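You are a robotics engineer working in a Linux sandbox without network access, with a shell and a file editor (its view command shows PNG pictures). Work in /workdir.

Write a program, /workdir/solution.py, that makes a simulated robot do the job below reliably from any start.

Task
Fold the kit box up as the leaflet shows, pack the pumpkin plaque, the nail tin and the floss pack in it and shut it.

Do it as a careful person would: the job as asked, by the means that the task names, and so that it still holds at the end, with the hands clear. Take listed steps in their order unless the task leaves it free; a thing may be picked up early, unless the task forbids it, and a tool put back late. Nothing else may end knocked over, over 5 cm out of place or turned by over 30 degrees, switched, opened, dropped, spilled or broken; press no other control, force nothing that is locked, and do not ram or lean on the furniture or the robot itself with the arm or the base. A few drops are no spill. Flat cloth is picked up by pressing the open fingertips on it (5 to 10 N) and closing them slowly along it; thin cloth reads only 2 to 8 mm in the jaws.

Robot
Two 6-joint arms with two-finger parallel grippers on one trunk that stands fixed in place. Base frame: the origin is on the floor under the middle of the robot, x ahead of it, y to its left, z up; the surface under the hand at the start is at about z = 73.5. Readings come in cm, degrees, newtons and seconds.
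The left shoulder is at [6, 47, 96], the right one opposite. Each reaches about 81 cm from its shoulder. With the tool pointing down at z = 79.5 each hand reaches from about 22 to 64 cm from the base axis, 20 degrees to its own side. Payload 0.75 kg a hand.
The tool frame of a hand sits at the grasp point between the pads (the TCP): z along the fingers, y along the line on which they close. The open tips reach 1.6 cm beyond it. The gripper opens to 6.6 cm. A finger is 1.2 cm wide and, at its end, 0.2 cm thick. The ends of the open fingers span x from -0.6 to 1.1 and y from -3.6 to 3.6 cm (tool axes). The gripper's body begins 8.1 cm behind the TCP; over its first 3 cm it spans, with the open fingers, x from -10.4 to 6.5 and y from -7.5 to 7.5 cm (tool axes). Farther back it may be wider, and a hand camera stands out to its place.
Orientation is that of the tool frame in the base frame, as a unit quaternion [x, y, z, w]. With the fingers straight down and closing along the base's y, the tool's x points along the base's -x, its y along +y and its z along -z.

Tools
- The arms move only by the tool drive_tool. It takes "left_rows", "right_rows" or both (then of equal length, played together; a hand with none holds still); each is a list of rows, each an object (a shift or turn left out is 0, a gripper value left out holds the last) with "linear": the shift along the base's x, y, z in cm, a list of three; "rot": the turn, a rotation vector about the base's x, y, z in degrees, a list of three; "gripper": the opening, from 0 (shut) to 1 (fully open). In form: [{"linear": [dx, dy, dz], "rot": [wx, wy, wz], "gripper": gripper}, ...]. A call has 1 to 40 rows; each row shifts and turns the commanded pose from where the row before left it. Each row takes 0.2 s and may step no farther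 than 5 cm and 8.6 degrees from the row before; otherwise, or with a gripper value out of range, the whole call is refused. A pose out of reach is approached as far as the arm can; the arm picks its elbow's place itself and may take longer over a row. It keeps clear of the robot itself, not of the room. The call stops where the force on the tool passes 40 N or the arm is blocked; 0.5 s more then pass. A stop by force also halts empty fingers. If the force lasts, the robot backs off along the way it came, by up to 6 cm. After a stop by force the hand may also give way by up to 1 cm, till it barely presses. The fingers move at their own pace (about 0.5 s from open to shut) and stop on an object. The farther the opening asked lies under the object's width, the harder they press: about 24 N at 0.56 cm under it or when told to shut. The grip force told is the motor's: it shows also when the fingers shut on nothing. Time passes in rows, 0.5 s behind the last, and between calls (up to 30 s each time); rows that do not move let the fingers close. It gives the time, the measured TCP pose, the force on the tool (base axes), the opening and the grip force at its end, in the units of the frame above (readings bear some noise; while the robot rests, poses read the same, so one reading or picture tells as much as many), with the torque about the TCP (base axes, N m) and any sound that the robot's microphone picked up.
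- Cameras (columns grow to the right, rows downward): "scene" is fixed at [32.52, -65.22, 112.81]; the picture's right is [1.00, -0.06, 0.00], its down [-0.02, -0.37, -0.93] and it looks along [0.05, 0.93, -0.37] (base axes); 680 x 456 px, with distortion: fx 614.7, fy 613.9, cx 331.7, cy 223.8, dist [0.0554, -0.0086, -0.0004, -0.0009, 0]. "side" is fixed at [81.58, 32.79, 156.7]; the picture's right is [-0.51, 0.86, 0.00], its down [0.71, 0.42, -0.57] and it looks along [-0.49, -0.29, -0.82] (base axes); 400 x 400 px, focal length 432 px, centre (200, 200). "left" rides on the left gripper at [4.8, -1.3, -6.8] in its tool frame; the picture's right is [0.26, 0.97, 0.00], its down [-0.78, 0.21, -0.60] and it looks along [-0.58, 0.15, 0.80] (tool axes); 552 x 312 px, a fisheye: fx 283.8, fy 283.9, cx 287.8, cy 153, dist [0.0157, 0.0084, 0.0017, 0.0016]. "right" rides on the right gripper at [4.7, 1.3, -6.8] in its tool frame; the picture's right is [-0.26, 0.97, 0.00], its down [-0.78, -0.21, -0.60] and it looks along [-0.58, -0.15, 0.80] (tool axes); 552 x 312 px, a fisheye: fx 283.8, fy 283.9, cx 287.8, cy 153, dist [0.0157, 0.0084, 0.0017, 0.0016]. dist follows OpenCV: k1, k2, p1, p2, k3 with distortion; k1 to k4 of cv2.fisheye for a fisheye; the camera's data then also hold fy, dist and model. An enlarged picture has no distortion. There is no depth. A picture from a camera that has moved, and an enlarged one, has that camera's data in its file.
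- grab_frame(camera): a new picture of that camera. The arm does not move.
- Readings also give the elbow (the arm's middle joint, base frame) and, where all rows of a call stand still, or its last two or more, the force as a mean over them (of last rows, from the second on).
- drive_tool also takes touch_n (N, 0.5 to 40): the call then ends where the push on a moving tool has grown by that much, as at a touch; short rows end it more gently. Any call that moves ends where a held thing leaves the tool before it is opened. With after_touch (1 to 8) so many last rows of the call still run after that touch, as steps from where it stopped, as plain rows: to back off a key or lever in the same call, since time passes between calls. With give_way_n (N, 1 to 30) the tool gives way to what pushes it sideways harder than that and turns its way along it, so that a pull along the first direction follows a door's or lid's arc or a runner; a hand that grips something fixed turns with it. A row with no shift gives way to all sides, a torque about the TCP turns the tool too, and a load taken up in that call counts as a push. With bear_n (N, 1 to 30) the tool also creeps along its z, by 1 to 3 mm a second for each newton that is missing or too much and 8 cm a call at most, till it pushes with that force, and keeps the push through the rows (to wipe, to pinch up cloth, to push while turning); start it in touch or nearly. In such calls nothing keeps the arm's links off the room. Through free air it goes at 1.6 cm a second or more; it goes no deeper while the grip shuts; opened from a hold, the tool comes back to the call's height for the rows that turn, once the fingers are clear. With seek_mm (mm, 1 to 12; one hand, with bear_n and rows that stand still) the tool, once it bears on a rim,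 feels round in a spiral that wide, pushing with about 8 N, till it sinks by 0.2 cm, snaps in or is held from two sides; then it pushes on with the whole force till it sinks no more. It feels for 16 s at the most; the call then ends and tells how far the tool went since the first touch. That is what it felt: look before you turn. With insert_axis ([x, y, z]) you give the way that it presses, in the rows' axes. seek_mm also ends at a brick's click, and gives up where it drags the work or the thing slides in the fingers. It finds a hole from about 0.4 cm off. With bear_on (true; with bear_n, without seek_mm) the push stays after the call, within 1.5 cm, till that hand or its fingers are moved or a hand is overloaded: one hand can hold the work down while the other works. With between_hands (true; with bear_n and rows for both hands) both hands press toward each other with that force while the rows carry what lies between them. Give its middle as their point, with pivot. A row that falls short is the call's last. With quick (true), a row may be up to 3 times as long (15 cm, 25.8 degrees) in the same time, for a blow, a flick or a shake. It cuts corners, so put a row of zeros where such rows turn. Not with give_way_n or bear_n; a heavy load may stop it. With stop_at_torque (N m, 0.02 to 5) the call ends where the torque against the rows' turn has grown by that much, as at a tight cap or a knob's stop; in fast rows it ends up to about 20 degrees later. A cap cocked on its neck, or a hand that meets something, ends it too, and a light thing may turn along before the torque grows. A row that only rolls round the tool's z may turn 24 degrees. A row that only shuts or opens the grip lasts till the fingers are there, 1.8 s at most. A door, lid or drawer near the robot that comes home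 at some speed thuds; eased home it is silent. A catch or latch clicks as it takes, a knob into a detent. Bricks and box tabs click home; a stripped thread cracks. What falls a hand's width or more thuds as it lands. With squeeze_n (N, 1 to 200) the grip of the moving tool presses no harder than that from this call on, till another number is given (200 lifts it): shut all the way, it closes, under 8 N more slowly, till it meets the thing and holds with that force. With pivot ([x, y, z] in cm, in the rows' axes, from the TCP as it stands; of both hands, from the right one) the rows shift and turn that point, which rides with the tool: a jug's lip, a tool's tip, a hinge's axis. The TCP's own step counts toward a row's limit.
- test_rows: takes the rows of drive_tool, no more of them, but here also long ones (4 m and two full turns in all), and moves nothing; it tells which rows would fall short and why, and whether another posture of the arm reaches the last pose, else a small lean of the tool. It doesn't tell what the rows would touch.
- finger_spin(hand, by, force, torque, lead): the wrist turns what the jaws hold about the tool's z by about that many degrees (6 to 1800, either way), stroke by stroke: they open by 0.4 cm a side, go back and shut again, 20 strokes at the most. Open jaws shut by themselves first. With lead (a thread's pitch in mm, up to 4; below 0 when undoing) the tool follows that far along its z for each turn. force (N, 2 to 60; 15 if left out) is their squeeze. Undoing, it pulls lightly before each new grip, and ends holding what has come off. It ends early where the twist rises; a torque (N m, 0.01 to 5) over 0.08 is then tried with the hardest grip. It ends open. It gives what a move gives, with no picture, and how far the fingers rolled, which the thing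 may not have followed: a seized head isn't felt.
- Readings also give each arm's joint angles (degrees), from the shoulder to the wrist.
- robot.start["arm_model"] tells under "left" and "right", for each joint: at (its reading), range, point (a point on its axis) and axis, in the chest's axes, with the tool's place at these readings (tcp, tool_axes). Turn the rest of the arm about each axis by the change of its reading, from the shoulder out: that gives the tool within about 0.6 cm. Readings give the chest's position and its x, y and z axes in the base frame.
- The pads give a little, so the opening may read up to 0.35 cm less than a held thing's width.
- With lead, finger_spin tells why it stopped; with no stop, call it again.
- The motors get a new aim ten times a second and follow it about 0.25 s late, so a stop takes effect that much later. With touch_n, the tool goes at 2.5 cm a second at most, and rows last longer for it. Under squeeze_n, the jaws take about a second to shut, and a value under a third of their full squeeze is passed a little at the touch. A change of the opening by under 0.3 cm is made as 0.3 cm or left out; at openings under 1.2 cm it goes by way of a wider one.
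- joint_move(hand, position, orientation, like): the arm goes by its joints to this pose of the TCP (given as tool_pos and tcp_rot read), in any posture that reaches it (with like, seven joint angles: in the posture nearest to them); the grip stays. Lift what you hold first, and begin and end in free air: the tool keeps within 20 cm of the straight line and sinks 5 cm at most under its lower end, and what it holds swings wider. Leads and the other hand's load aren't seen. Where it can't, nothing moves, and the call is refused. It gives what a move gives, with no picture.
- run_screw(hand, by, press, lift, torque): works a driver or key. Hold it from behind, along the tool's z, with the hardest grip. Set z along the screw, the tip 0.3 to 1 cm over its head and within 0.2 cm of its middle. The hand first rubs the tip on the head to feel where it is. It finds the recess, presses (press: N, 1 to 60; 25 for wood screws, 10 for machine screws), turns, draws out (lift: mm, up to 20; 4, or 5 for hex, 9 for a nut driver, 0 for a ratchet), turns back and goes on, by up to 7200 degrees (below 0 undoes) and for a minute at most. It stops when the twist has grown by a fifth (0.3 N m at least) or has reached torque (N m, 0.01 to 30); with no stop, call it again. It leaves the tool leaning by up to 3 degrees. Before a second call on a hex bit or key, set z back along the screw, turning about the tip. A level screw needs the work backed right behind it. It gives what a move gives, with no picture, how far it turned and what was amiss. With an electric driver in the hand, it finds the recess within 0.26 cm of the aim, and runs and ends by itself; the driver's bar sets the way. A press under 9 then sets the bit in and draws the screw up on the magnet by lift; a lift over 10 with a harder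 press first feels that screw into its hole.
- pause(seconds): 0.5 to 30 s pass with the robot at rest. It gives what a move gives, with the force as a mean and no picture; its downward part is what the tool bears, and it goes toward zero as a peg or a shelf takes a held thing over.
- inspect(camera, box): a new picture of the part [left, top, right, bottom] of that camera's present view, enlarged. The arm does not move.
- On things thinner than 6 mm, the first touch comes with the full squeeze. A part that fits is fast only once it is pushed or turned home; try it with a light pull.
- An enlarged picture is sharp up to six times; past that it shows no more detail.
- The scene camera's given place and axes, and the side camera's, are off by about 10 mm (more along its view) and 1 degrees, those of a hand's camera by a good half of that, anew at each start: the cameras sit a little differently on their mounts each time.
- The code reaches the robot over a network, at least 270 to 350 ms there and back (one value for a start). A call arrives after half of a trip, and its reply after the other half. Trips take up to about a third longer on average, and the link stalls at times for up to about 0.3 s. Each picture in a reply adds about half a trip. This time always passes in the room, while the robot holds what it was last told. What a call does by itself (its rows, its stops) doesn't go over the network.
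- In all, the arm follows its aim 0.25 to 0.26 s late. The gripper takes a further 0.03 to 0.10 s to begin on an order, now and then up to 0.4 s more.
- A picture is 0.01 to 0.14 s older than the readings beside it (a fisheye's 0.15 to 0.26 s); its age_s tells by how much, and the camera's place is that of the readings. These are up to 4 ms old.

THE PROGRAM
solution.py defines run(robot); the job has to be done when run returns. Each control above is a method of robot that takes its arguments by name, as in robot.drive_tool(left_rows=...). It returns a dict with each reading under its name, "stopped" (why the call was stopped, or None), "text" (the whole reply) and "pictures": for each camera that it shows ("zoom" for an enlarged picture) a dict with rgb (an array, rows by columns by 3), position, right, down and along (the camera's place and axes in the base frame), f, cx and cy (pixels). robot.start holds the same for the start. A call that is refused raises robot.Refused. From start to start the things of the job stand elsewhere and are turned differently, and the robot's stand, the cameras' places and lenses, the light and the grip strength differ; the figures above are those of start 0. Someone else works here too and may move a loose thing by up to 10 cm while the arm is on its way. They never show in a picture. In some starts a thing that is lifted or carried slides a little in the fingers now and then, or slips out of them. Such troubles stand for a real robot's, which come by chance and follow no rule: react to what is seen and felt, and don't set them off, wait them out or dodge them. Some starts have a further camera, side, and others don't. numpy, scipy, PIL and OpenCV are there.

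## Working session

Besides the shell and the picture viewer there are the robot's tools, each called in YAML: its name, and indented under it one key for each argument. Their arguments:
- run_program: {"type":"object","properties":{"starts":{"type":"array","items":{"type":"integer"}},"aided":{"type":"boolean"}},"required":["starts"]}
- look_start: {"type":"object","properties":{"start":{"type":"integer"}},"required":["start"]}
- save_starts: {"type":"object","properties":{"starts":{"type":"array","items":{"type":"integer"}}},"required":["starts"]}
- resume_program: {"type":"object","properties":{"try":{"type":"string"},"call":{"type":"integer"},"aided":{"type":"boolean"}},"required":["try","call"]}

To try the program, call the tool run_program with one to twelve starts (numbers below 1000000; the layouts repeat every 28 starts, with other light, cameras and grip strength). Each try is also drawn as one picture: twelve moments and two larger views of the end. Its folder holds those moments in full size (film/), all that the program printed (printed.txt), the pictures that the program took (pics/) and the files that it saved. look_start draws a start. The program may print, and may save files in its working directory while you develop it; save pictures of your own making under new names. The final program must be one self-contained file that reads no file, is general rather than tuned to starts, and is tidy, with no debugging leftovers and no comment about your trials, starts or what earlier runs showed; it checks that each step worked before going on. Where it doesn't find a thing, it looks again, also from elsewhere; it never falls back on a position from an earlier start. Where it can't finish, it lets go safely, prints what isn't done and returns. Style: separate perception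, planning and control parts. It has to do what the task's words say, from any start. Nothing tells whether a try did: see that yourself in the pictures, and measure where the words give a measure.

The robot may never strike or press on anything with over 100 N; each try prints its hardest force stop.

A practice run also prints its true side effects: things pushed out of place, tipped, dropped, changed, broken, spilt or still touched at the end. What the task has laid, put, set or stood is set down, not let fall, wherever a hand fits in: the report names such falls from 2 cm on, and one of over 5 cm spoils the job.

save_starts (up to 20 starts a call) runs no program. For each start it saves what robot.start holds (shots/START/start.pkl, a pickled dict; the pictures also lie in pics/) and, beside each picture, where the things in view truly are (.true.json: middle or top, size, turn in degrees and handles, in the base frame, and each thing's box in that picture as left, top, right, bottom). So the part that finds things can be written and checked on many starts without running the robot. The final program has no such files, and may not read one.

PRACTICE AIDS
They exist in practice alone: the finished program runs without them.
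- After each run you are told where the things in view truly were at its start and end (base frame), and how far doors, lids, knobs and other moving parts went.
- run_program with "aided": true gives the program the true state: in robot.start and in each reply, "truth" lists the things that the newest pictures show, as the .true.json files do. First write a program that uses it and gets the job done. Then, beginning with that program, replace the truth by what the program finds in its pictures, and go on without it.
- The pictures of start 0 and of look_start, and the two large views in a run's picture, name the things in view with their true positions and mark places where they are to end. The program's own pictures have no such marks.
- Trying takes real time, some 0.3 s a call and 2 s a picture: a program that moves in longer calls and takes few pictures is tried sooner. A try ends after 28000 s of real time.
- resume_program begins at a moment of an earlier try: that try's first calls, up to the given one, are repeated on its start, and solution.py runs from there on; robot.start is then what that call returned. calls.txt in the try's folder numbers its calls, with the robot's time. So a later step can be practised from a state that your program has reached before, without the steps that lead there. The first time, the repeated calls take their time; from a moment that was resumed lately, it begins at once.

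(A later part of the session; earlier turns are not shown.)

```bash
cd /workdir && cat src/i_crew.py src/j_look.py
```

```text
# ---------------------------------------------------------------- strokes carried out
def land(arm, stroke):
    arm.move(*stroke.entry, rest=1, squeeze=200)
    arm.trim()
    first = stroke.work[0]
    arm.bear(first._replace(push=0 * Z), first._replace(push=first.push / 2), speed=0.6)


def catch_edge(arm, crease, lean, press):
    """Rock the hand till its outer finger just touches the table, and take the flat card's edge with it."""
    def rock(by, tries, opening, force, done, rest=0):
        for n in range(1, tries + 1):
            arm.bear(crease.step(lean + n * by, opening, None, force), rest=rest)
            if done(arm.torque_about(crease.step(0, arm.opening()).at) @ crease.frame[:3, 1]):
                break
        return lean + n * by

    lean = rock(-0.6, 10, OPEN, 0.7 * press, lambda load: load > 0.4, rest=1) + 0.5
    lean = rock(0.3, 4, OPEN, press, lambda load: load < 0.2)
    arm.bear(crease.step(lean, 6.3, 5.2, press), rest=5, squeeze=4)
    lean = rock(-0.4, 6, 6.3, press, lambda load: load > 0.5) + 2.5
    arm.bear(crease.step(lean, 6.3, None, press), spin=1)
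    arm.bear(crease.step(lean, 6.3, None, press), rest=3, squeeze=12)


def roll_up(arm, stroke):
    crease, press = stroke.tool, norm(stroke.work[0].push)
    if stroke.kind == 'scoop':
        catch_edge(arm, crease, -1.2, press)
    else:
        arm.bear(stroke.work[0])
        arm.bear(crease.step(0, 6.0, 5.2, press), rest=4, squeeze=12)
    for lean in (5, 14, 24, 35, 46) if stroke.kind == 'scoop' else (14, 30, 46):
        arm.bear(crease.step(lean, arm.opening(), arm.opening() - 0.7, press), spin=2.5)
    arm.move(*crease.unwinding(46, arm.opening()))


def press_through(arm, stroke):
    pace = {'speed': 1.0, 'spin': 4.0} if stroke.kind == 'slide' else {}
    arm.bear(stroke.work[0])
    for n in range(1, len(stroke.work), 7):
        arm.bear(*stroke.work[n:n + 7], rest=1, **pace)
    arm.move(*stroke.back)


def lead(arm, stroke):
    arm.trim()
    arm.move(*stroke.entry, rest=1, speed=1.5)
    arm.move(stroke.work[0], rest=4, squeeze=15)
    if arm.opening() > 1:
        raise Trouble('the card was not grasped by its faces')
    arm.move(*stroke.work, rest=1, speed=1.5, spin=4.5)
    arm.move(*stroke.back)


class Crew:
    """Both arms. floor is the height over which a hand is clear of the box."""

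    def __init__(self, link, arms, planner):
        self.link, self.arms, self.planner = link, arms, planner
        self.floor, self.parked = TABLE + 7.5, set()

    def travel(self, side, pose, opening=OPEN, beside=False, **options):
        """Take a hand to a pose; the other one gets out of the way first unless it is to work beside it."""
        if not beside:
            self.park(*set(SIGN) - {side})
        self.parked.discard(side)
        self.arms[side].follow(self.planner.route(side, pose, self.floor), opening, **options)

    def park(self, side):
        if side not in self.parked:
            self.travel(side, frame(downward(), (27, -42 * SIGN[side], TABLE + TALLEST + 2)), beside=True)
            self.parked.add(side)

    def enter(self, side, stroke, base, beside=False):
        self.travel(side, base @ stroke.entry[0].pose, stroke.opening, beside)
        self.arms[side].base = base
        return self.arms[side]

    def back_out(self, arm, way):
        arm.base = np.eye(4)
        arm.restart(arm.told_pose())
        arm.move(Step(shifted(arm.aim(), 0.2 * way), OPEN if arm.opening() > 0.15 else None), rest=3)
        arm.move(Step(shifted(arm.aim(), np.clip(self.floor - lowest_point(arm.aim()), 1, 9) * way)), rest=1)
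        arm.resync()

    def withdraw(self):
        """After a mishap: let go, back out along the fingers and find the arms' bearings again.

        Of two hands at work the upper one goes first, and gets out of the other's way.
        """
        working = sorted((arm for arm in self.arms.values() if arm.side not in self.parked),
                         key=lambda arm: -arm.pose()[2, 3])
        for arm in working:
            for way in (-arm.pose()[:3, 2], Z, Z):
                with contextlib.suppress(Trouble):
                    self.back_out(arm, way)
                    if arm is not working[-1]:
                        self.park(arm.side)
                    break

    def perform(self, stroke, base):
        """A stroke of the left hand alone."""
        arm = self.enter('left', stroke, base)
        if stroke.kind == 'lead':
            return lead(arm, stroke)
        land(arm, stroke)
        (press_through if stroke.tool is None else roll_up)(arm, stroke)

    def begin_front(self, stroke, boxes):
        """The left hand pins the box while the right one does this stroke's work."""
        pin = pinning()
        left = self.enter('left', pin, boxes['left'])
        land(left, pin)
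        left.bear(*pin.work)
        right = self.enter('right', stroke, boxes['right'], beside=True)
        right.move(*stroke.entry, rest=1, squeeze=200)
        right.trim()
        right.move(*stroke.work, speed=0.8, rest=1)
        return left, right

    def crease_front(self, creasing, boxes):
        left, right = self.begin_front(creasing, boxes)
        right.move(*creasing.back)
        left.move(*pinning().back, *pinning().entry[:1])

    def lock_front(self, raising, boxes):
        """Gives whether the tabs were heard to click."""
        clicks, pushing = self.link.clicks, pushing_inner_wall()
        left, right = self.begin_front(raising, boxes)
        left.move(*pinning().back, *pushing.entry, rest=1)
        left.trim()
        for step, holds in zip(pushing.work, RIDGE_HOLDS):
            left.move(step, speed=0.6, rest=1)
            if self.link.clicks > clicks or left.lag(step)[1] > 2:
                break
            for hold in holds:
                right.bear(on_ridge(raising.tool, *hold), rest=2)
        left.move(*pushing.back[:2])
        if self.link.clicks > clicks:
            right.bear(on_ridge(raising.tool, 5.3, 26, 3), rest=2)
        left.move(*pushing.back[2:])
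        right.move(*raising.back)
        return self.link.clicks > clicks

    def hold_ridge(self, guiding, boxes):
        right = self.enter('right', guiding, boxes['right'])
        right.trim()
        right.move(*guiding.work, speed=0.8, rest=1, squeeze=200)
        return right

    def lift_lid(self, lifting, guiding, boxes):
        right = self.hold_ridge(guiding, boxes)
        left = self.enter('left', lifting, boxes['left'], beside=True)
        self.floor = TABLE + 24
        lead(left, lifting)
        right.move(*guiding.back)

    def shut_lid(self, lowering, guiding, boxes):
        right = self.hold_ridge(guiding, boxes)
        self.floor = TABLE + 24
        left = self.enter('left', lowering, boxes['left'], beside=True)
        left.move(*lowering.entry, rest=1, squeeze=200)
        left.trim()
        left.move(*lowering.tool.before, speed=1.0, rest=1)
        right.move(*guiding.tool.before[:4], speed=1.0, rest=1)
        right.move(*guiding.tool.before[4:], speed=0.6, rest=1)
        self.link.drive({left: lowering.tool.lowering, right: guiding.tool.lowering})
        right.move(*guiding.tool.after[:3], speed=1.0)
        left.move(*lowering.tool.after, speed=0.6, rest=1)
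        right.move(*guiding.tool.after[3:], speed=0.6, rest=2)
        left.move(*lowering.back)
        right.move(*guiding.back)

    def carry(self, haul, source):
        """Take an item from its pose to the haul's goal; gives whether it got there. One on its edge is laid flat."""
        arm, width = self.arms[haul.side], haul.grasp.width
        source, goal = source @ haul.grasp.pose, haul.goal @ haul.grasp.pose

        def holds():
            return arm.opening() > width - 1.3

        def lower(pose, opening=None):
            arm.move(Step(shifted(pose, 2.2 * Z), opening), rest=1, speed=1.5)
            arm.trim()
            arm.move(Step(pose), speed=0.5, rest=1, touch_n=14)

        def set_down(pose):
            arm.follow(self.planner.route(haul.side, shifted(pose, 6.3 * Z), TABLE + 6.7), None, carrying=True)
            if not holds():
                raise Trouble('the item slipped out')
            lower(pose)
            arm.move(Step(pose, arm.opening() + 0.9), rest=3)
            arm.move(Step(shifted(pose, ABOVE * Z)), speed=1.5)

        self.travel(haul.side, shifted(source, ABOVE * Z))
        lower(source, min(width + 1.8, OPEN))
        arm.move(Step(source, 0), rest=5, squeeze=10)
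        if abs(arm.opening() - ITEM_HEIGHT) < 0.4:
            stroke = self.planner.without_items().best(haul.side, [toppling(source, way) for way in FLIPS], np.eye(4))
            return arm.move(*stroke.entry, *stroke.work, *stroke.back, speed=0.6, spin=3)
        if not holds():
            raise Trouble('the item was not grasped')
        try:
            set_down(goal)
        except Trouble:
            if holds() and lowest_point(arm.pose()) > TABLE + 1.8:
                set_down(source)
            raise
        return True


# ================================================================ the job
class Lookout:
    """Moves the hands' cameras about, and keeps what is known of the box, the items and the room.

    fresh are the hinges seen since the box was last touched, fixed those that can no longer turn.
    """
    STATIONS = {'left': [(30, 12, 0, 22), (30, 34, 0, 22), (42, 24, 0, 0), (42, 4, 0, -8)],
                'right': [(28, -34, 75, 0), (44, -34, 100, 0), (42, -10, 0, 0), (28, -12, 0, 20)]}
    ATTITUDES = {'left': [(0, 20, 0), (60, 20, 80), (0, 35, 90), (0, 15, -90), (-90, 30, 0), (-90, 30, 180),
                          (-170, 20, 170)],
                 'right': [(0, 25, -90), (50, 5, -120), (90, 25, -120), (140, 15, 180), (90, 10, 0), (-30, 35, -120)]}
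    HAUNTS = [(28, -14), (42, -16), (54, -6), (52, 10), (36, 2), (28, 14), (42, 26)]

    def __init__(self, crew):
        self.crew, self.arms, self.planner = crew, crew.arms, crew.planner
        self.box, self.angles, self.fresh, self.fixed = lying((35, 15, 0), BOX_LEVEL), dict(FLAT), set(), set()

    def believe(self, box, angles):
        self.box, self.angles = box, angles
        self.crew.floor = TABLE + max(np.vstack(panel_outlines(angles))[:, 2].max(), 5) + 2.5

    def look_from(self, side, pose, margin=5):
        self.crew.travel(side, pose)
        return self.arms[side].look(margin)

    def survey(self, side):
        """Pictures of the table from above all that stands on it."""
        poses = [frame(downward(yaw, lean), (x, y, TABLE + TALLEST + 2)) for x, y, yaw, lean in self.STATIONS[side]]
        return [self.look_from(side, self.planner.nearest_clear(side, pose), 30) for pose in poses]

    def calibrate(self, side, target):
        """Find the errors of an arm and its camera from pictures of the flat blank; gives these, and its pose."""
        arm, box, sightings, views = self.arms[side], self.box, [], []
        for attitude in self.ATTITUDES[side]:
            pose = self.planner.viewpoint(side, apply(box, target), downward(*attitude), 25 if views else 31)
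            views.append(self.look_from(side, self.planner.nearest_clear(side, pose), 30))
            guess = locate_box(views[-1:], box, FLAT, 4, 9)
            fit = fit_rims(views[-1:], guess, FLAT, [1.5] * 3 + [4] * 3, {}, 30 if len(sightings) < 3 else 20)
            if fit.share > 0.7 and fit.count > 70:
                sightings.append(arm.calibration.sighting(views[-1], fit))
                arm.calibration, box = arm.calibration.refined(sightings, box)
        if len(sightings) < 4:
            raise Trouble(f'the {side} camera saw too little of the blank')
        fingers = copy.copy(views[0])
        fingers.rgb = np.percentile([view.rgb for view in views], 85, axis=0).astype(np.float32)
        arm.calibration, box = arm.calibration.refined(sightings, box, fingers)
        return views, box

    def map_room(self, views, witnesses):
        """Map the obstacles; space counts as free where so many views show it to be."""
        known = [apply(self.box, outline) for outline in panel_outlines(self.angles)]
        known += [apply(pose, face) for item, pose in self.planner.items.items() for face in item.faces]
        heights = [Room.heights_from(view, known) for side in views for view in views[side]]
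        self.planner.room = Room(with_leaning_leaflet(ndimage.grey_opening(np.sort(heights, 0)[witnesses - 1], 6)))

    def set_up(self):
        views = {'left': self.survey('left')}
        self.box = locate_box(views['left'], find_blank(views['left']), FLAT, 2, 6)
        self.map_room(views, 1)
        more, self.box = self.calibrate('left', (0, 2, 0))
        views['left'] = [self.arms['left'].calibration.place_camera(view, 8) for view in views['left'] + more]
        views['right'] = self.survey('right')
        self.map_room(views, 1)
        more, seen = self.calibrate('right', (0, -8, 0))
        right = self.arms['right']
        right.calibration = right.calibration.anchored(self.box @ inv(seen))
        views['right'] = [right.calibration.place_camera(view, 8) for view in views['right'] + more]
        self.map_room(views, 2)
        for item in ITEMS:
            pose = item.find(views['left'] + views['right'], (40, 0, ITEM_TOP), 32)
            self.planner.items[item] = self.search(item, self.box) if pose is None else pose
        self.map_room(views, 2)

    def observe(self, ranges, side='left'):
        """Find the box's pose anew, and the angles of the hinges in ranges, which may stand anywhere in theirs.

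        It takes two views to tell the lid's angle from the back wall's.
        """
        views, hinges, found = [], list(ranges), False
        frames = panel_frames(self.angles)
        target = np.mean([apply(frames[name], PANELS[name].outline).mean(0) for name in hinges or ['base']], 0) * 0.6
        for _ in range(4):
            lost = bool(views) and not found
            pose = self.planner.outlook(side, apply(self.box, target), 28 + 6 * lost, self.crew.floor, views,
                                        lambda view: doubt_left(views + [view], self.box, self.angles, hinges))
            views.append(self.look_from(side, pose))
            fit, lead = track_box(views, self.box, self.angles, ranges, *((15, 45) if lost else (4, 15)))
            found = fit.share > 0.6 and fit.count > 50
            if found:
                self.believe(fit.box, fit.angles)
                self.fresh.update(hinges)
                sure = lead > 6 and doubt_left(views, self.box, self.angles, hinges) < 4 + 1.5 * len(hinges)
                if len(views) >= (1 + ('lid' in hinges) if sure else 3):
                    return
            elif lost:
                ranges = {**ranges, **{name: (angle - 40, angle + 20) for name, angle in self.angles.items()
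                                       if angle > 10 and name not in self.fixed.union(ranges)}}
        raise Trouble('the box is not as expected')

    def spot(self, item, near, taken=()):
        """Look for an item near a point, with the nearer hand; gives its pose or None, and the view."""
        side = min(SIGN, key=lambda side: norm(shoulder(side) - near) + 6 * SIGN[side])
        pose = self.planner.outlook(side, near, 26, self.crew.floor, taken, lambda view: 4 * view.camera[2, 2])
        view = self.look_from(side, pose)
        return item.find([view], near, 14), view

    def search(self, item, *likely):
        """Look for an item at its likely poses, then all over the table."""
        places, views = [pose[:2, 3] for pose in likely], []
        haunts = sorted(self.HAUNTS, key=lambda place: norm(place - places[0]))
        for place in places * 2 + haunts * 2:
            pose, view = self.spot(item, np.r_[place, ITEM_TOP], views)
            views.append(view)
            if pose is not None and norm(pose[:2, 3] - place) >= 6:
                pose, _ = self.spot(item, pose[:3, 3])
            if pose is not None:
                return pose
        raise Trouble(f'the {item.name} was not found')

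    def confirm(self, item, haul):
        """Look at an item from above its grasp, and note its pose; gives whether the haul still fits it."""
        before = self.planner.items[item]
        above = shifted(before @ haul.grasp.pose @ frame(origin=2.5 * X), (ABOVE + 1) * Z)
        pose = item.find([self.look_from(haul.side, self.planner.nearest_clear(haul.side, above))], before[:3, 3], 3)
        pose = self.search(item, before) if pose is None else pose
        self.planner.items[item] = pose = pose @ frame(turn(Z, 180 * (pose[:3, 0] @ before[:3, 0] < 0)))
        return norm(place_of(inv(before) @ pose) / (1.5, 1.5, 15)) < 1
```

```bash
cd /workdir && cat src/k_job.py; cat tools/e.py; cat tools/mk.py; cat tools/py; ls tools
```

```text
class Job:
    """The steps of the job. Each looks at what it has achieved, and is tried again until its aim is met."""

    def __init__(self, robot):
        link = Link(robot)
        self.arms = {side: Arm(link, side) for side in SIGN}
        self.planner = Planner(self.arms)
        self.crew = Crew(link, self.arms, self.planner)
        self.lookout = Lookout(self.crew)
        self.locked, self.packed, self.shut = False, [], False

    @property
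    def angles(self):
        return self.lookout.angles

    def attempt(self, action, *arguments):
        """Gives the action's result, or None once the hands are clear again if it went wrong."""
        self.lookout.fresh.clear()
        try:
            return action(*arguments)
        except Trouble:
            self.crew.withdraw()

    def observe(self, ranges, side='left'):
        try:
            self.lookout.observe(ranges, side)
        except Trouble:
            self.crew.withdraw()
            self.lookout.observe(ranges, side)

    def around(self, hinges, below, above):
        return {name: (max(self.angles[name] - below, -45 if name in EARS else -10), self.angles[name] + above)
                for name in hinges}

    def check(self, hinge):
        """Look at a hinge that may have moved, unless nothing has touched the box since the last look at it."""
        if (self.angles[hinge] > 20 or hinge in EARS) and hinge not in self.lookout.fresh:
            self.observe({**self.around(self.loose_side(hinge), 26, 10), **self.around([hinge], 48, 12)})

    def loose_side(self, hinge):
        return [PANELS[hinge].parent] if hinge in EARS and not self.locked else []

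    def make_room(self, needs, wishes=(), berth=0, enough=0.7):
        """Move the box to where the hands can do what is needed, and it keeps so wide a berth of the items.

        If it has to be moved, the wishes are met too as far as they can be.
        """
        demands, wishes = Demands(needs, berth), Demands(wishes or needs)
        for _ in range(5):
            fitness = self.planner.fitness(self.lookout.box, demands)
            if fitness > enough:
                return
            move = self.planner.moving(self.lookout.box, self.angles, demands, wishes)
            helps = move.fitness > fitness + 0.4 and self.planner.margins('left', [move.stroke], np.eye(4)) > -0.3
            fitness = move.fitness if helps else fitness
            if fitness < -0.7 and not berth and self.clear_way(demands, wishes, fitness):
                continue
            if not helps:
                break
            self.attempt(self.crew.perform, move.stroke, np.eye(4))
            self.lookout.box = move.way[-1]
            self.observe({})
        if self.planner.fitness(self.lookout.box, demands) < -2.5 and not berth:
            raise Trouble('there is no room to work on the box')

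    def clear_way(self, demands, wishes, fitness):
        """Put aside the items that keep the box from a fitter place; gives whether there were any."""
        bare = self.planner.without_items()
        move = bare.moving(self.lookout.box, self.angles, demands, wishes)
        claimed = bare.claimed(move, self.angles, demands)
        covered = KDTree(apply(self.lookout.box, border_points(self.angles))[:, :2])
        items = [item for item, pose in self.planner.items.items() if move.fitness > fitness + 0.8
                 and claimed.query(pose[:2, 3])[0] < ITEM_RADIUS < covered.query(pose[:2, 3])[0]]
        for item in items:
            self.attempt(self.haul, item, self.planner.relay(item, self.lookout.box, claimed))
        return bool(items)

    def choose(self, side, strokes):
        return self.planner.best(side, strokes, self.lookout.box)

    def sight_box(self):
        """The box's pose as each hand sees it."""
        self.observe({}, 'right')
        right = self.lookout.box
        self.observe({})
        return {'left': self.lookout.box, 'right': right}

    def strokes_for(self, hinge, **angles):
        filling = ITEM_HEIGHT if self.packed else 0
        return [folding_stroke(hinge, {**self.angles, **angles}, flip, filling) for flip in FLIPS]

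    def ease_of(self, hinge):
        return self.planner.margins('left', self.strokes_for(hinge), self.lookout.box).max()

    def coming_strokes(self, hinge):
        kin = next((group for group in (SIDES, EARS) if hinge in group), [hinge])
        return [('left', self.strokes_for(name, **{name: angle}))
                for name in kin for angle in (0, 45, 70) if angle > self.angles[name] - 22]

    def bend(self, hinge, wanted, least, tries=12):
        """Fold a hinge stroke by stroke till it stays at the wanted angle, or gains no more beyond the least one."""
        self.check(hinge)
        for _ in range(tries):
            before = self.angles[hinge]
            if before >= wanted:
                return
            self.make_room([('left', self.strokes_for(hinge))], wishes=self.coming_strokes(hinge))
            stroke = self.choose('left', self.strokes_for(hinge))
            self.attempt(self.crew.perform, stroke, self.lookout.box)
            ranges = self.around(self.loose_side(hinge), 26, 10)
            ranges[hinge] = (before - 16 if before > 6 else before - 8, max(before, stroke.outcome, 18) + 22)
            self.angles[hinge] = stroke.outcome
            self.observe(ranges)
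            if least <= self.angles[hinge] < before + 2:
                return
        if self.angles[hinge] < least:
            raise Trouble(f'the {hinge} does not stay folded')

    def front_needs(self):
        creased = {**self.angles, 'front': 32, 'inner': 45} if self.angles['front'] < 22 else self.angles
        needs = [('left', [pinning()]), ('left', [pushing_inner_wall()]),
                 ('right', [raising_front(creased, flip) for flip in FLIPS])]
        return needs + [('right', [creasing_front(self.angles, flip) for flip in FLIPS])] * (creased is not self.angles)

    def work_front(self, action):
        needs = self.front_needs()
        self.make_room(needs, enough=1.0)
        boxes = self.sight_box()
        return self.attempt(action, self.choose(*needs[-1]), boxes)

    def lock_front(self):
        for tries_left in (3, 2, 1, 0):
            if self.angles['front'] >= 22:
                break
            if not tries_left:
                raise Trouble('the front wall does not take its crease')
            self.work_front(self.crew.crease_front)
            self.angles.update(front=32, inner=45)
            self.observe({'front': (0, 56), 'inner': (10, 66)})
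        if self.work_front(self.crew.lock_front):
            self.angles.update(front=90, top=90, inner=90, **dict.fromkeys(SIDES + FRONT_EARS, 90))
            self.observe(self.around(['front'], 60, 4))
            self.locked = self.angles['front'] > 82
        if self.locked:
            self.angles['front'] = 90
            self.lookout.fixed.update(['front', 'top', 'inner'], SIDES, FRONT_EARS)
        else:
            self.angles.update(front=45, top=0, inner=55)
            self.observe({'front': (0, 94), 'inner': (20, 140)})

    def fold_tray(self):
        for side in sorted(SIDES, key=self.ease_of, reverse=True):
            self.bend(side, 80, 70)
        self.bend('inner', 23, 16)
        for _ in range(4):
            for ear in EARS:
                side = PANELS[ear].parent
                self.bend(side, 66 if has_folded_ear(side, self.angles) else 78, 50, 3)
                self.bend(ear, 55, 50)
            for ear in FRONT_EARS:
                self.bend(ear, 86, 78)
            for side in SIDES:
                self.bend(side, 80, 60, 3)
            self.lock_front()
            if self.locked:
                return
        raise Trouble('the front wall does not lock')

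    def tuck_back_ears(self):
        """An ear that leans out over the back wall keeps it from rising."""
        for ear in BACK_EARS:
            self.bend(ear, 86, 80)

    def fold_lid(self):
        for wanted, least in ((30, 30), (89, 85)):
            for wing in WINGS:
                self.bend(wing, wanted, least)
        self.bend('flap', 52, 44)

    def ready_lid(self):
        """Folding one part may push another one back: go over them all till none needs a stroke."""
        for _ in range(3):
            self.fold_lid()
            if self.lookout.fresh.issuperset(WINGS):
                return

    def pack(self, item):
        for _ in range(12):
            if room_inside(item, inv(self.lookout.box) @ self.planner.items[item]) < -2:
                wishes = [('left', setting_down(other)) for other in ITEMS]
                self.make_room([('left', setting_down(item))], wishes, berth=8)
            set_down = self.attempt(self.haul, item, self.planner.haul(item, self.lookout.box))
            pose = inv(self.lookout.box) @ self.planner.items[item]
            if set_down and room_inside(item, pose) > 0 and norm((pose - item.slot)[:2, 3]) < 0.9:
                self.packed.append(item)
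                del self.planner.items[item]
                return
        raise Trouble(f'the {item.name} does not get into the box')

    def haul(self, item, haul):
        """Carry an item, if it still lies where the haul was planned for; gives whether it was set down."""
        slot = inv(self.lookout.box) @ haul.goal
        if room_inside(item, slot) > -2:
            self.observe({}, haul.side)
            haul = haul._replace(goal=self.lookout.box @ slot)
        if self.lookout.confirm(item, haul):
            source = self.planner.items[item]
            set_down = self.attempt(self.crew.carry, haul, source)
            self.planner.items[item] = self.lookout.search(item, *(haul.goal, source)[::1 if set_down else -1])
            return set_down

    def lid_needs(self, back, lid):
        return [('left', [lowering_lid(back, lid, flip) for flip in FLIPS]),
                ('right', [guiding_flap(self.angles['flap'], flip) for flip in FLIPS])]

    def lift_lid(self):
        self.tuck_back_ears()
        lifting = ('left', [lifting_lid(wing, self.angles, *grip) for wing in WINGS for grip in WING_GRIPS])
        (lowering, guiding), lid = self.lid_needs(30, 0), self.angles['lid']
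        self.make_room([lifting, guiding], wishes=[lifting, lowering, guiding], enough=1.0)
        boxes = self.sight_box()
        self.attempt(self.crew.lift_lid, self.choose(*lifting), self.choose(*guiding), boxes)
        self.angles.update(back=30, lid=0)
        self.observe({'back': (0, 70), 'lid': (min(lid, -4), max(lid, 0) + 32)})

    def lower_lid(self):
        lowering, guiding = self.lid_needs(self.angles['back'], self.angles['lid'])
        if self.angles['back'] + self.angles['lid'] < 70:
            self.make_room([lowering, guiding])
        boxes = self.sight_box()
        self.attempt(self.crew.shut_lid, self.choose(*lowering), self.choose(*guiding), boxes)
        self.angles.update(back=90, lid=90)
        self.observe({'back': (20, 94), 'lid': (-45, 98)})
        if self.angles['back'] > 75:
            self.angles['back'] = 88
            self.observe({'lid': (40, 98)})
            self.shut = self.angles['lid'] > 85

    def shut_lid(self):
        for _ in range(8):
            back, lid = self.angles['back'], self.angles['lid']
            (self.lower_lid if back > 14 and back + lid > 22 and lid > -16 else self.lift_lid)()
            if self.shut:
                return
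        raise Trouble('the lid does not stay shut')

    def set_up(self):
        for arm in self.arms.values():
            arm.resync()
        self.lookout.set_up()

    def work(self):
        if not self.locked:
            self.fold_tray()
        self.tuck_back_ears()
        self.fold_lid()
        self.tuck_back_ears()
        for item in ITEMS:
            if item not in self.packed:
                self.pack(item)
        self.ready_lid()
        self.shut_lid()

    def left_undone(self):
        packing = [f'packing the {item.name}' for item in ITEMS if item not in self.packed]
        return ['folding the box'] * (not self.locked) + packing + ['shutting the box'] * (not self.shut)


def run(robot):
    job = Job(robot)
    try:
        job.set_up()
        job.work()
    except Trouble as trouble:
        job.crew.withdraw()
        print(f'Stopped: {trouble}. Not done: {", ".join(job.left_undone())}.')
    for side in SIGN:
        job.attempt(job.crew.park, side)
# ---- logging
def T(h):
    t = true_angles(2); return round(t[h]) if h in t else '?'
def job_state(job):
    return dict(arms={s: {k: v for k, v in a.__dict__.items() if k not in ('link', 'view')} for s, a in job.arms.items()}, box=job.lookout.box, angles=dict(job.angles), room=job.planner.room,
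                items={i.name: p for i, p in job.planner.items.items()}, floor=job.crew.floor, time=job.crew.link.readings['time'], parked=set(job.crew.parked), locked=job.locked, packed=[i.name for i in job.packed], M=DEV.get('M'))
def restore(job, st):
    st = thaw(st); by = {i.name: i for i in ITEMS}; DEV['n'] = st['n']; DEV['M'] = st['M']; DEV['truth'] = st['truth']
    for s, a in job.arms.items(): a.__dict__.update(st['arms'][s]); a.view.hide_fingers(a.calibration.lens, OPEN, 5)
    job.lookout.box, job.lookout.angles, job.planner.room = st['box'], st['angles'], st['room']; job.planner.items = {by[k]: p for k, p in st['items'].items() if k not in st['packed']}
    job.crew.floor, job.crew.parked, job.locked, job.packed = st['floor'], st['parked'], st['locked'], [by[k] for k in st['packed']]; job.lookout.fixed = set(['front', 'top', 'inner'] + SIDES + FRONT_EARS) if job.locked else set()
def save(job): record('states.pkl', **job_state(job))
def err(pose, name='kit box'):
    e = place_of(DEV['M'] @ pose) - true_place(name); e[2] = (e[2] + 90) % 180 - 90; return e
def after_setup(r, job):
    DEV['M'] = lying(true_place(), BOX_LEVEL) @ inv(job.lookout.box) if 'kit box' in DEV['truth'] else np.eye(4)
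    note('SETUP', place_of(job.lookout.box), *[err(p, i.name) for i, p in job.planner.items.items()], f"{_time.time()-DEV['t0']:.0f}s")
def after_track(r, views, guess, angles, ranges, *a):
    DEV['fits'] = DEV.get('fits', []) + [f'{r[0].share:.2f}/{r[0].count}/{min(r[1], 99):.0f}']
    record('views.pkl', view=views[-1], nth=len(views), guess=guess, angles=dict(angles), ranges=ranges, args=a, M=DEV['M'], fit=r[0].angles)
def after_observe(r, look, ranges, side='left'):
    t = true_angles(1); off = [f'{short(h)}{look.angles[h]:.0f}/{t[h]:.0f}' for h in t if h not in ranges and abs(look.angles[h] - t[h]) > 6]
    note(DEV.pop('did', side), *[f'{short(h)}={look.angles[h]:.0f}/{T(h)}' for h in ranges], *[f"^{DEV['max'].get(h, 0):.0f}" for h in list(ranges)[-1:] if DEV.get('max')], 'e', err(look.box), *DEV.pop('fits', []), *(['OFF'] + off if off else []))
def before_perform(crew, stroke, base):
    DEV['max'] = {}
    m = crew.planner.margins('left', [stroke], base)[0]; DEV['did'] = f"{stroke.kind}{len(stroke.work)} m{m:.1f}" 
wrap(Job, 'set_up', after=after_setup); wrap(None, 'track_box', after=after_track); wrap(Lookout, 'observe', after=after_observe); wrap(Crew, 'perform', before=before_perform)
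wrap(Planner, 'moving', after=lambda r, p, box, angles, demands, wishes: note('place', place_of(box), '->', place_of(r.way[-1]), p.fitness(box, demands), '->', r[2], p.fitness(r.way[-1], wishes), 'items', len(p.items)))
def start_trace(hinges, name='kit box'):
    def f(crew, *a):
        DEV['trace'] = (hinges, name, lying(true_place(name))); note('TRACE', *hinges, *[f"m{JOB.planner.margins(side, [s], a[-1][side])[0]:.1f}" for s in a if isinstance(s, Stroke) for side in ['right' if s.work[0].pose[1, 2] > 0 else 'left']])
    return f
def after_drive(r, link, ways, *a, **k):
    for h, v in true_angles(0).items(): DEV.setdefault('max', {})[h] = max(v, DEV.get('max', {}).get(h, -99))
    if 'trace' not in DEV: return
    hinges, name, first = DEV['trace']; t = true_angles(0)
    for arm in ways:
        if np.allclose(arm.base, np.eye(4)) and hinges: continue
        base = arm.base if hinges else lying(true_place(name)); tip = (inv(base) @ (np.eye(4) if hinges else DEV['M']) @ arm.pose())[:3, 3] + (0, 7.65 * bool(hinges), 0); f = arm.force() @ base[:3, :3]
        note('  ', arm.side[0], tip, 'F', *[f'{v:.0f}' for v in f], '|', *[f'{t[h]:.0f}' if h in t else '?' for h in hinges], '' if hinges else f'w{arm.opening():.1f}', '|', place_of(inv(first) @ lying(true_place(name))))
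wrap(Link, 'drive', after=after_drive)
wrap(Crew, 'crease_front', before=start_trace(['front', 'top', 'inner'])); wrap(Crew, 'lock_front', before=start_trace(['front', 'top', 'inner'] + SIDES + FRONT_EARS)); wrap(Crew, 'lift_lid', before=start_trace(['back', 'lid', 'flap'] + WINGS + BACK_EARS)); wrap(Crew, 'shut_lid', before=start_trace(['back', 'lid', 'flap'] + WINGS + BACK_EARS))
wrap(Crew, 'carry', before=lambda crew, haul, source: start_trace([], [i.name for i, p in JOB.planner.items.items() if p is source][0])(crew))
wrap(Job, 'attempt', after=lambda *a: DEV.pop('trace', 0))
wrap(Job, 'haul', before=lambda job, item, r: note('haul', item.name, r.side, r.margin, 'w', r.grasp.width, 'lean', np.degrees(np.arccos(-r.grasp.pose[2, 2])), place_of(job.planner.items[item]), '->', place_of(r.goal)))
wrap(Item, 'find', after=lambda r, item, views, *a: 'M' in DEV and (record('finds.pkl', view=views[-1], name=item.name, args=a, M=DEV['M']), note('find', item.name, None if r is None else err(r, item.name), '' if r is None else item.shown(views[-1], r))))
wrap(Crew, 'withdraw', before=lambda c: note('WITHDRAW', repr(sys.exc_info()[1])[:150]))
wrap(Job, 'make_room', before=lambda job, *a, **k: save(job))
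wrap(Planner, 'route', after=lambda r, p, side, *a: len(r) > 2 and p.margin(side, np.array(r)[1:-1], least_bend=0) < -.5 and note('route', side, p.margin(side, np.array(r)[:, None], least_bend=0)))
def run(robot):
    global JOB
    job = JOB = Job(Counted(robot))
    try:
        if STATE: restore(job, min(pickle.loads(zlib.decompress(base64.b64decode(STATE))), key=lambda st: abs(st['time'] - robot.start['time'])))
        else: job.set_up()
        experiment(job); note('DONE', f"{_time.time()-DEV['t0']:.0f}s")
    except Exception as e:
        note('FAIL', repr(e)[:300], [(f.name, f.lineno) for f in traceback.extract_tb(e.__traceback__)][1:]); job.crew.withdraw()
    for side in SIGN: job.attempt(job.crew.park, side)
def experiment(job): job.work()
# mk.py [run call]...: joins src + dev + tools/e.py into solution.py, optionally with the states saved at those calls; mk.py final: src only
import sys,glob,base64,pickle,zlib
src=''.join(open(f).read() for f in sorted(glob.glob('/workdir/src/*.py')))
states=[]
for run,call in zip(sys.argv[1::2],sys.argv[2::2]):
    f=(glob.glob(f'/workdir/runs/{run}/states.pkl') or glob.glob(f'/workdir/runs/{run}*/states.pkl'))[0]; found=[]
    with open(f,'rb') as h:
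        while h.peek(1): found.append(pickle.load(h))
    states.append([s for s in found if s['n']<=int(call)][-1]); print(f.split('/')[-2],'call',states[-1]['n'])
state=base64.b64encode(zlib.compress(pickle.dumps(states))).decode() if states else ''
s=src if sys.argv[1:]==['final'] else src+open('/workdir/tools/dev.py').read()+f'\nSTATE = {state!r}\n'+open('/workdir/tools/e.py').read()
compile(s,'solution.py','exec'); open('/workdir/solution.py','w').write(s)
#!/bin/bash
# runs a script (file or stdin) with tools/off.py loaded; removes the old montage first
rm -f /workdir/pics/m.png; cd /workdir; PYTHONPATH=/workdir/tools:$PYTHONPATH exec python3 -c "from off import *; exec(compile(open(sys.argv[1]).read() if len(sys.argv)>1 else sys.stdin.read(),'script','exec'))" "$@"
cam.py
dev.py
dry.py
e.py
e_plain.py
ed.py
ev.py
lay.py
lg
lib.py
mk.py
mont.py
off.py
peek.py
picof.py
py
seq.py
sum.sh
t_old.py
vw.py
why.py
```

```bash
cd /workdir && python3 tools/mk.py final && cat tools/off.py tools/dev.py tools/ed.py tools/sum.sh tools/peek.py; ls runs | tail -20; nproc; df -h /workdir | tail -1
```

```text
# offline helper: from off import *
import sys,glob,pickle,time,json
sys.path.insert(0,'/workdir/tools')
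_src=''.join(open(f).read() for f in sorted(glob.glob('/workdir/src/*.py')))+open('/workdir/tools/dev.py').read()
open('/tmp/joined.py','w').write(_src); exec(compile(_src,'/tmp/joined.py','exec'))
def records(run,file):
    for f in sorted(glob.glob(f'/workdir/runs/{run}*/{file}')):
        with open(f,'rb') as h:
            while h.peek(1):
                r=pickle.load(h); r['run']=f.split('/')[-2]; yield r
def sheet(ims,cols,name='m'):
    ims=[np.clip(i,0,255).astype(np.uint8) for i in ims]
    while len(ims)%cols: ims.append(ims[0]*0)
    cv2.imwrite(f'/workdir/pics/{name}.png',np.vstack([np.hstack(ims[i:i+cols]) for i in range(0,len(ims),cols)])[...,::-1])
def room_image(room,tag=''):
    h=np.array(room.heights); im=cv2.applyColorMap(np.uint8(np.sqrt(h/27)*255),cv2.COLORMAP_JET)[...,::-1].copy(); im[h==0]=40
    im=cv2.resize(np.ascontiguousarray(im.transpose(1,0,2)[::-1]),None,fx=2,fy=2,interpolation=cv2.INTER_NEAREST); cv2.putText(im,tag,(2,14),0,.5,(255,255,255)); return im
def draw(im,P,col=(255,255,255),closed=1): cv2.polylines(im,[np.int32(np.c_[P[:,0]*4,(70-P[:,1])*4])],closed,col)
def setups():
    for r in records('08[23]','setup.pkl'):
        r=thaw(r); r['all']=r['views']['left']+r['views']['right']; [v.balance() for v in r['all']]; yield r
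class FakeArm:
    def __init__(s,side,cal): s.side=side; s.calibration=cal; s.q=cal.readings(frame(downward(),(27,-42*SIGN[side],102.5)))
    def aim(s): return s.calibration.hand(s.q)
def true_of(r): return {TRUE_NAMES.get(k[8:],k[8:]):t['now'] for k,t in r['truth'].items() if 'now' in t}
def true_box(r): t=r['truth']['kit box']; return inv(r['M'])@lying(np.r_[t['centre'][:2],t['yaw']],BOX_LEVEL)
def overlay(v,box,angles,k=1.5,col=(0,255,0)):
    im=cv2.resize(np.uint8(np.clip(v.rgb,0,255)),None,fx=k,fy=k)
    for p in Rims(v,box,angles).pixels: cv2.circle(im,tuple(np.int32(p*k+k/2-.5)),1,col,-1)
    return im
exec(open('/workdir/tools/why.py').read())
def planner_of(st):
    st=thaw(dict(st)); by={i.name:i for i in ITEMS}
    P=Planner({s:FakeArm(s,st['arms'][s]['calibration']) for s in SIGN}); P.room=st['room']; P.items={by[k]:p for k,p in st['items'].items() if k not in st['packed']}; return P


# ======== development wrapper
import sys, pickle, base64, builtins, traceback, zlib, time as _time
np.set_printoptions(precision=2, suppress=True, linewidth=200)
DEV = {'n': 0, 'truth': {}, 't0': _time.time()}
TRUE_NAMES = {'front wall': 'front', 'wall top': 'top', 'inner wall': 'inner', 'back wall': 'back', 'lid flap': 'flap', 'left lid wing': 'left wing', 'right lid wing': 'right wing'}
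def true_angles(age=1): return {TRUE_NAMES.get(k[8:], k[8:]): t['now'] for k, t in DEV['truth'].items() if 'now' in t and t['n'] >= DEV['n'] - age}
def true_place(name='kit box'):
    t = DEV['truth'].get(name); return np.r_[t['centre'][:2], t['yaw']] if t else np.full(3, np.nan)
def short(h): return ''.join(w[0] for w in h.split()) if ' ' in h else h[:2]
def fmt(x):
    if isinstance(x, (float, np.floating)): return f'{x:.1f}'
    if isinstance(x, np.ndarray): return '[' + ' '.join(f'{v:.1f}' for v in x.ravel()) + ']'
    return x
def note(*a):
    with open('log.txt', 'a') as f: builtins.print(DEV['n'], *map(fmt, a), file=f)
class Counted:
    def __init__(s, r):
        s.r = r; s.start = dict(r.start); s.Refused = r.Refused; pics = r.start['pictures']
        s.start['pictures'] = {side: pics.get(side) or pics.get('left') or pics['right'] for side in SIGN}
    def __getattr__(s, k):
        def f(**kw):
            r = getattr(s.r, k)(**kw); DEV['n'] += 1
            for t in r.get('truth', []): DEV['truth'][t['name']] = {**t, 'n': DEV['n']}
            for key in r:
                if 'sound' in key or 'heard' in key: note('SOUND', r[key])
            if r.get('stopped'): note('STOP', r['stopped'][:110])
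            return r
        return f
def wrap(owner, name, after=None, before=None):
    get, put = (globals().__getitem__, globals().__setitem__) if owner is None else (lambda n: getattr(owner, n), lambda n, v: setattr(owner, n, v))
    f = get(name)
    def g(*a, **k):
        if before: before(*a, **k)
        r = f(*a, **k)
        if after: after(r, *a, **k)
        return r
    put(name, g)
def freeze(x):
    if isinstance(x, View): return ('View!', {**x.__dict__, 'rgb': np.uint8(np.clip(x.rgb / 1.5, 0, 255).round()), 'gain': 1.5, 'hidden': np.packbits(x.hidden), 'fingers': np.packbits(x.fingers)})
    if isinstance(x, Room): return ('Room!', np.array(x.heights, np.float16))
    if isinstance(x, Calibration): return ('Cal!', (x.side, x.told_lens, x.errors, x.anchor))
    if isinstance(x, dict): return {k: freeze(v) for k, v in x.items()}
    if isinstance(x, list): return [freeze(v) for v in x]
    return x
def thaw(x):
    if isinstance(x, tuple) and len(x) == 2 and isinstance(x[0], str) and x[0].endswith('!'):
        if x[0] == 'Room!': return Room(x[1].astype(float))
        if x[0] == 'Cal!': return Calibration(*x[1])
        v = View.__new__(View); v.__dict__.update(x[1]); v.rgb = v.rgb.astype(np.float32) * v.__dict__.pop('gain', 1); h, w = v.rgb.shape[:2]
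        v.hidden, v.fingers = (np.unpackbits(m)[:h*w].reshape(h, w) > 0 for m in (v.hidden, v.fingers)); return v
    if isinstance(x, dict): return {k: thaw(v) for k, v in x.items()}
    if isinstance(x, list): return [thaw(v) for v in x]
    return x
def record(file, **things):
    with open(file, 'ab') as f: pickle.dump(freeze(dict(n=DEV['n'], truth=dict(DEV['truth']), **things)), f)
import re
def sub(f,a,b,n=1):
    p='/workdir/src/'+f+'.py'; s=open(p).read(); assert s.count(a)>=1,(f,a[:60]); assert n!=1 or s.count(a)==1,(f,'many',a[:60]); open(p,'w').write(s.replace(a,b))
def between(f,a,b,new):
    p='/workdir/src/'+f+'.py'; s=open(p).read(); i=s.index(a); j=s.index(b,i) if b else len(s); open(p,'w').write(s[:i]+new+s[j:])
for d in runs/$1_*; do echo "== $d"; grep -E 'WITHDRAW|FAIL|DONE|FORCED|plaque \[' $d/log.txt | grep -v -E " find " | sed -E 's/Trouble\(.//; s/a move fell short: //; s/\(the readings.*//; s/; the commanded.*//; s/the force on the tool //' | cut -c1-130 | head -14; done
def run(robot):
    s = robot.start
    print(s['stopped'])
    print({k: v for k, v in s.items() if k.startswith('left_') or k == 'time'})
    print([(t['name'][8:], round(t['now'])) for t in s.get('truth', []) if 'now' in t], [(t['centre'], t['yaw']) for t in s.get('truth', []) if t['name'] == 'kit box'])
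    robot.grab_frame(camera='left'); robot.grab_frame(camera='scene')
093_start46
093_start52
094_start56
094_start59
094_start64
094_start67
094_start68
094_start70
094_start72
094_start73
094_start75
094_start76
094_start77
094_start78
095_start59
095_start64
095_start67
095_start70
095_start73
096_start73
2
/dev/vda        252G  6.2G   76G   8% /
```

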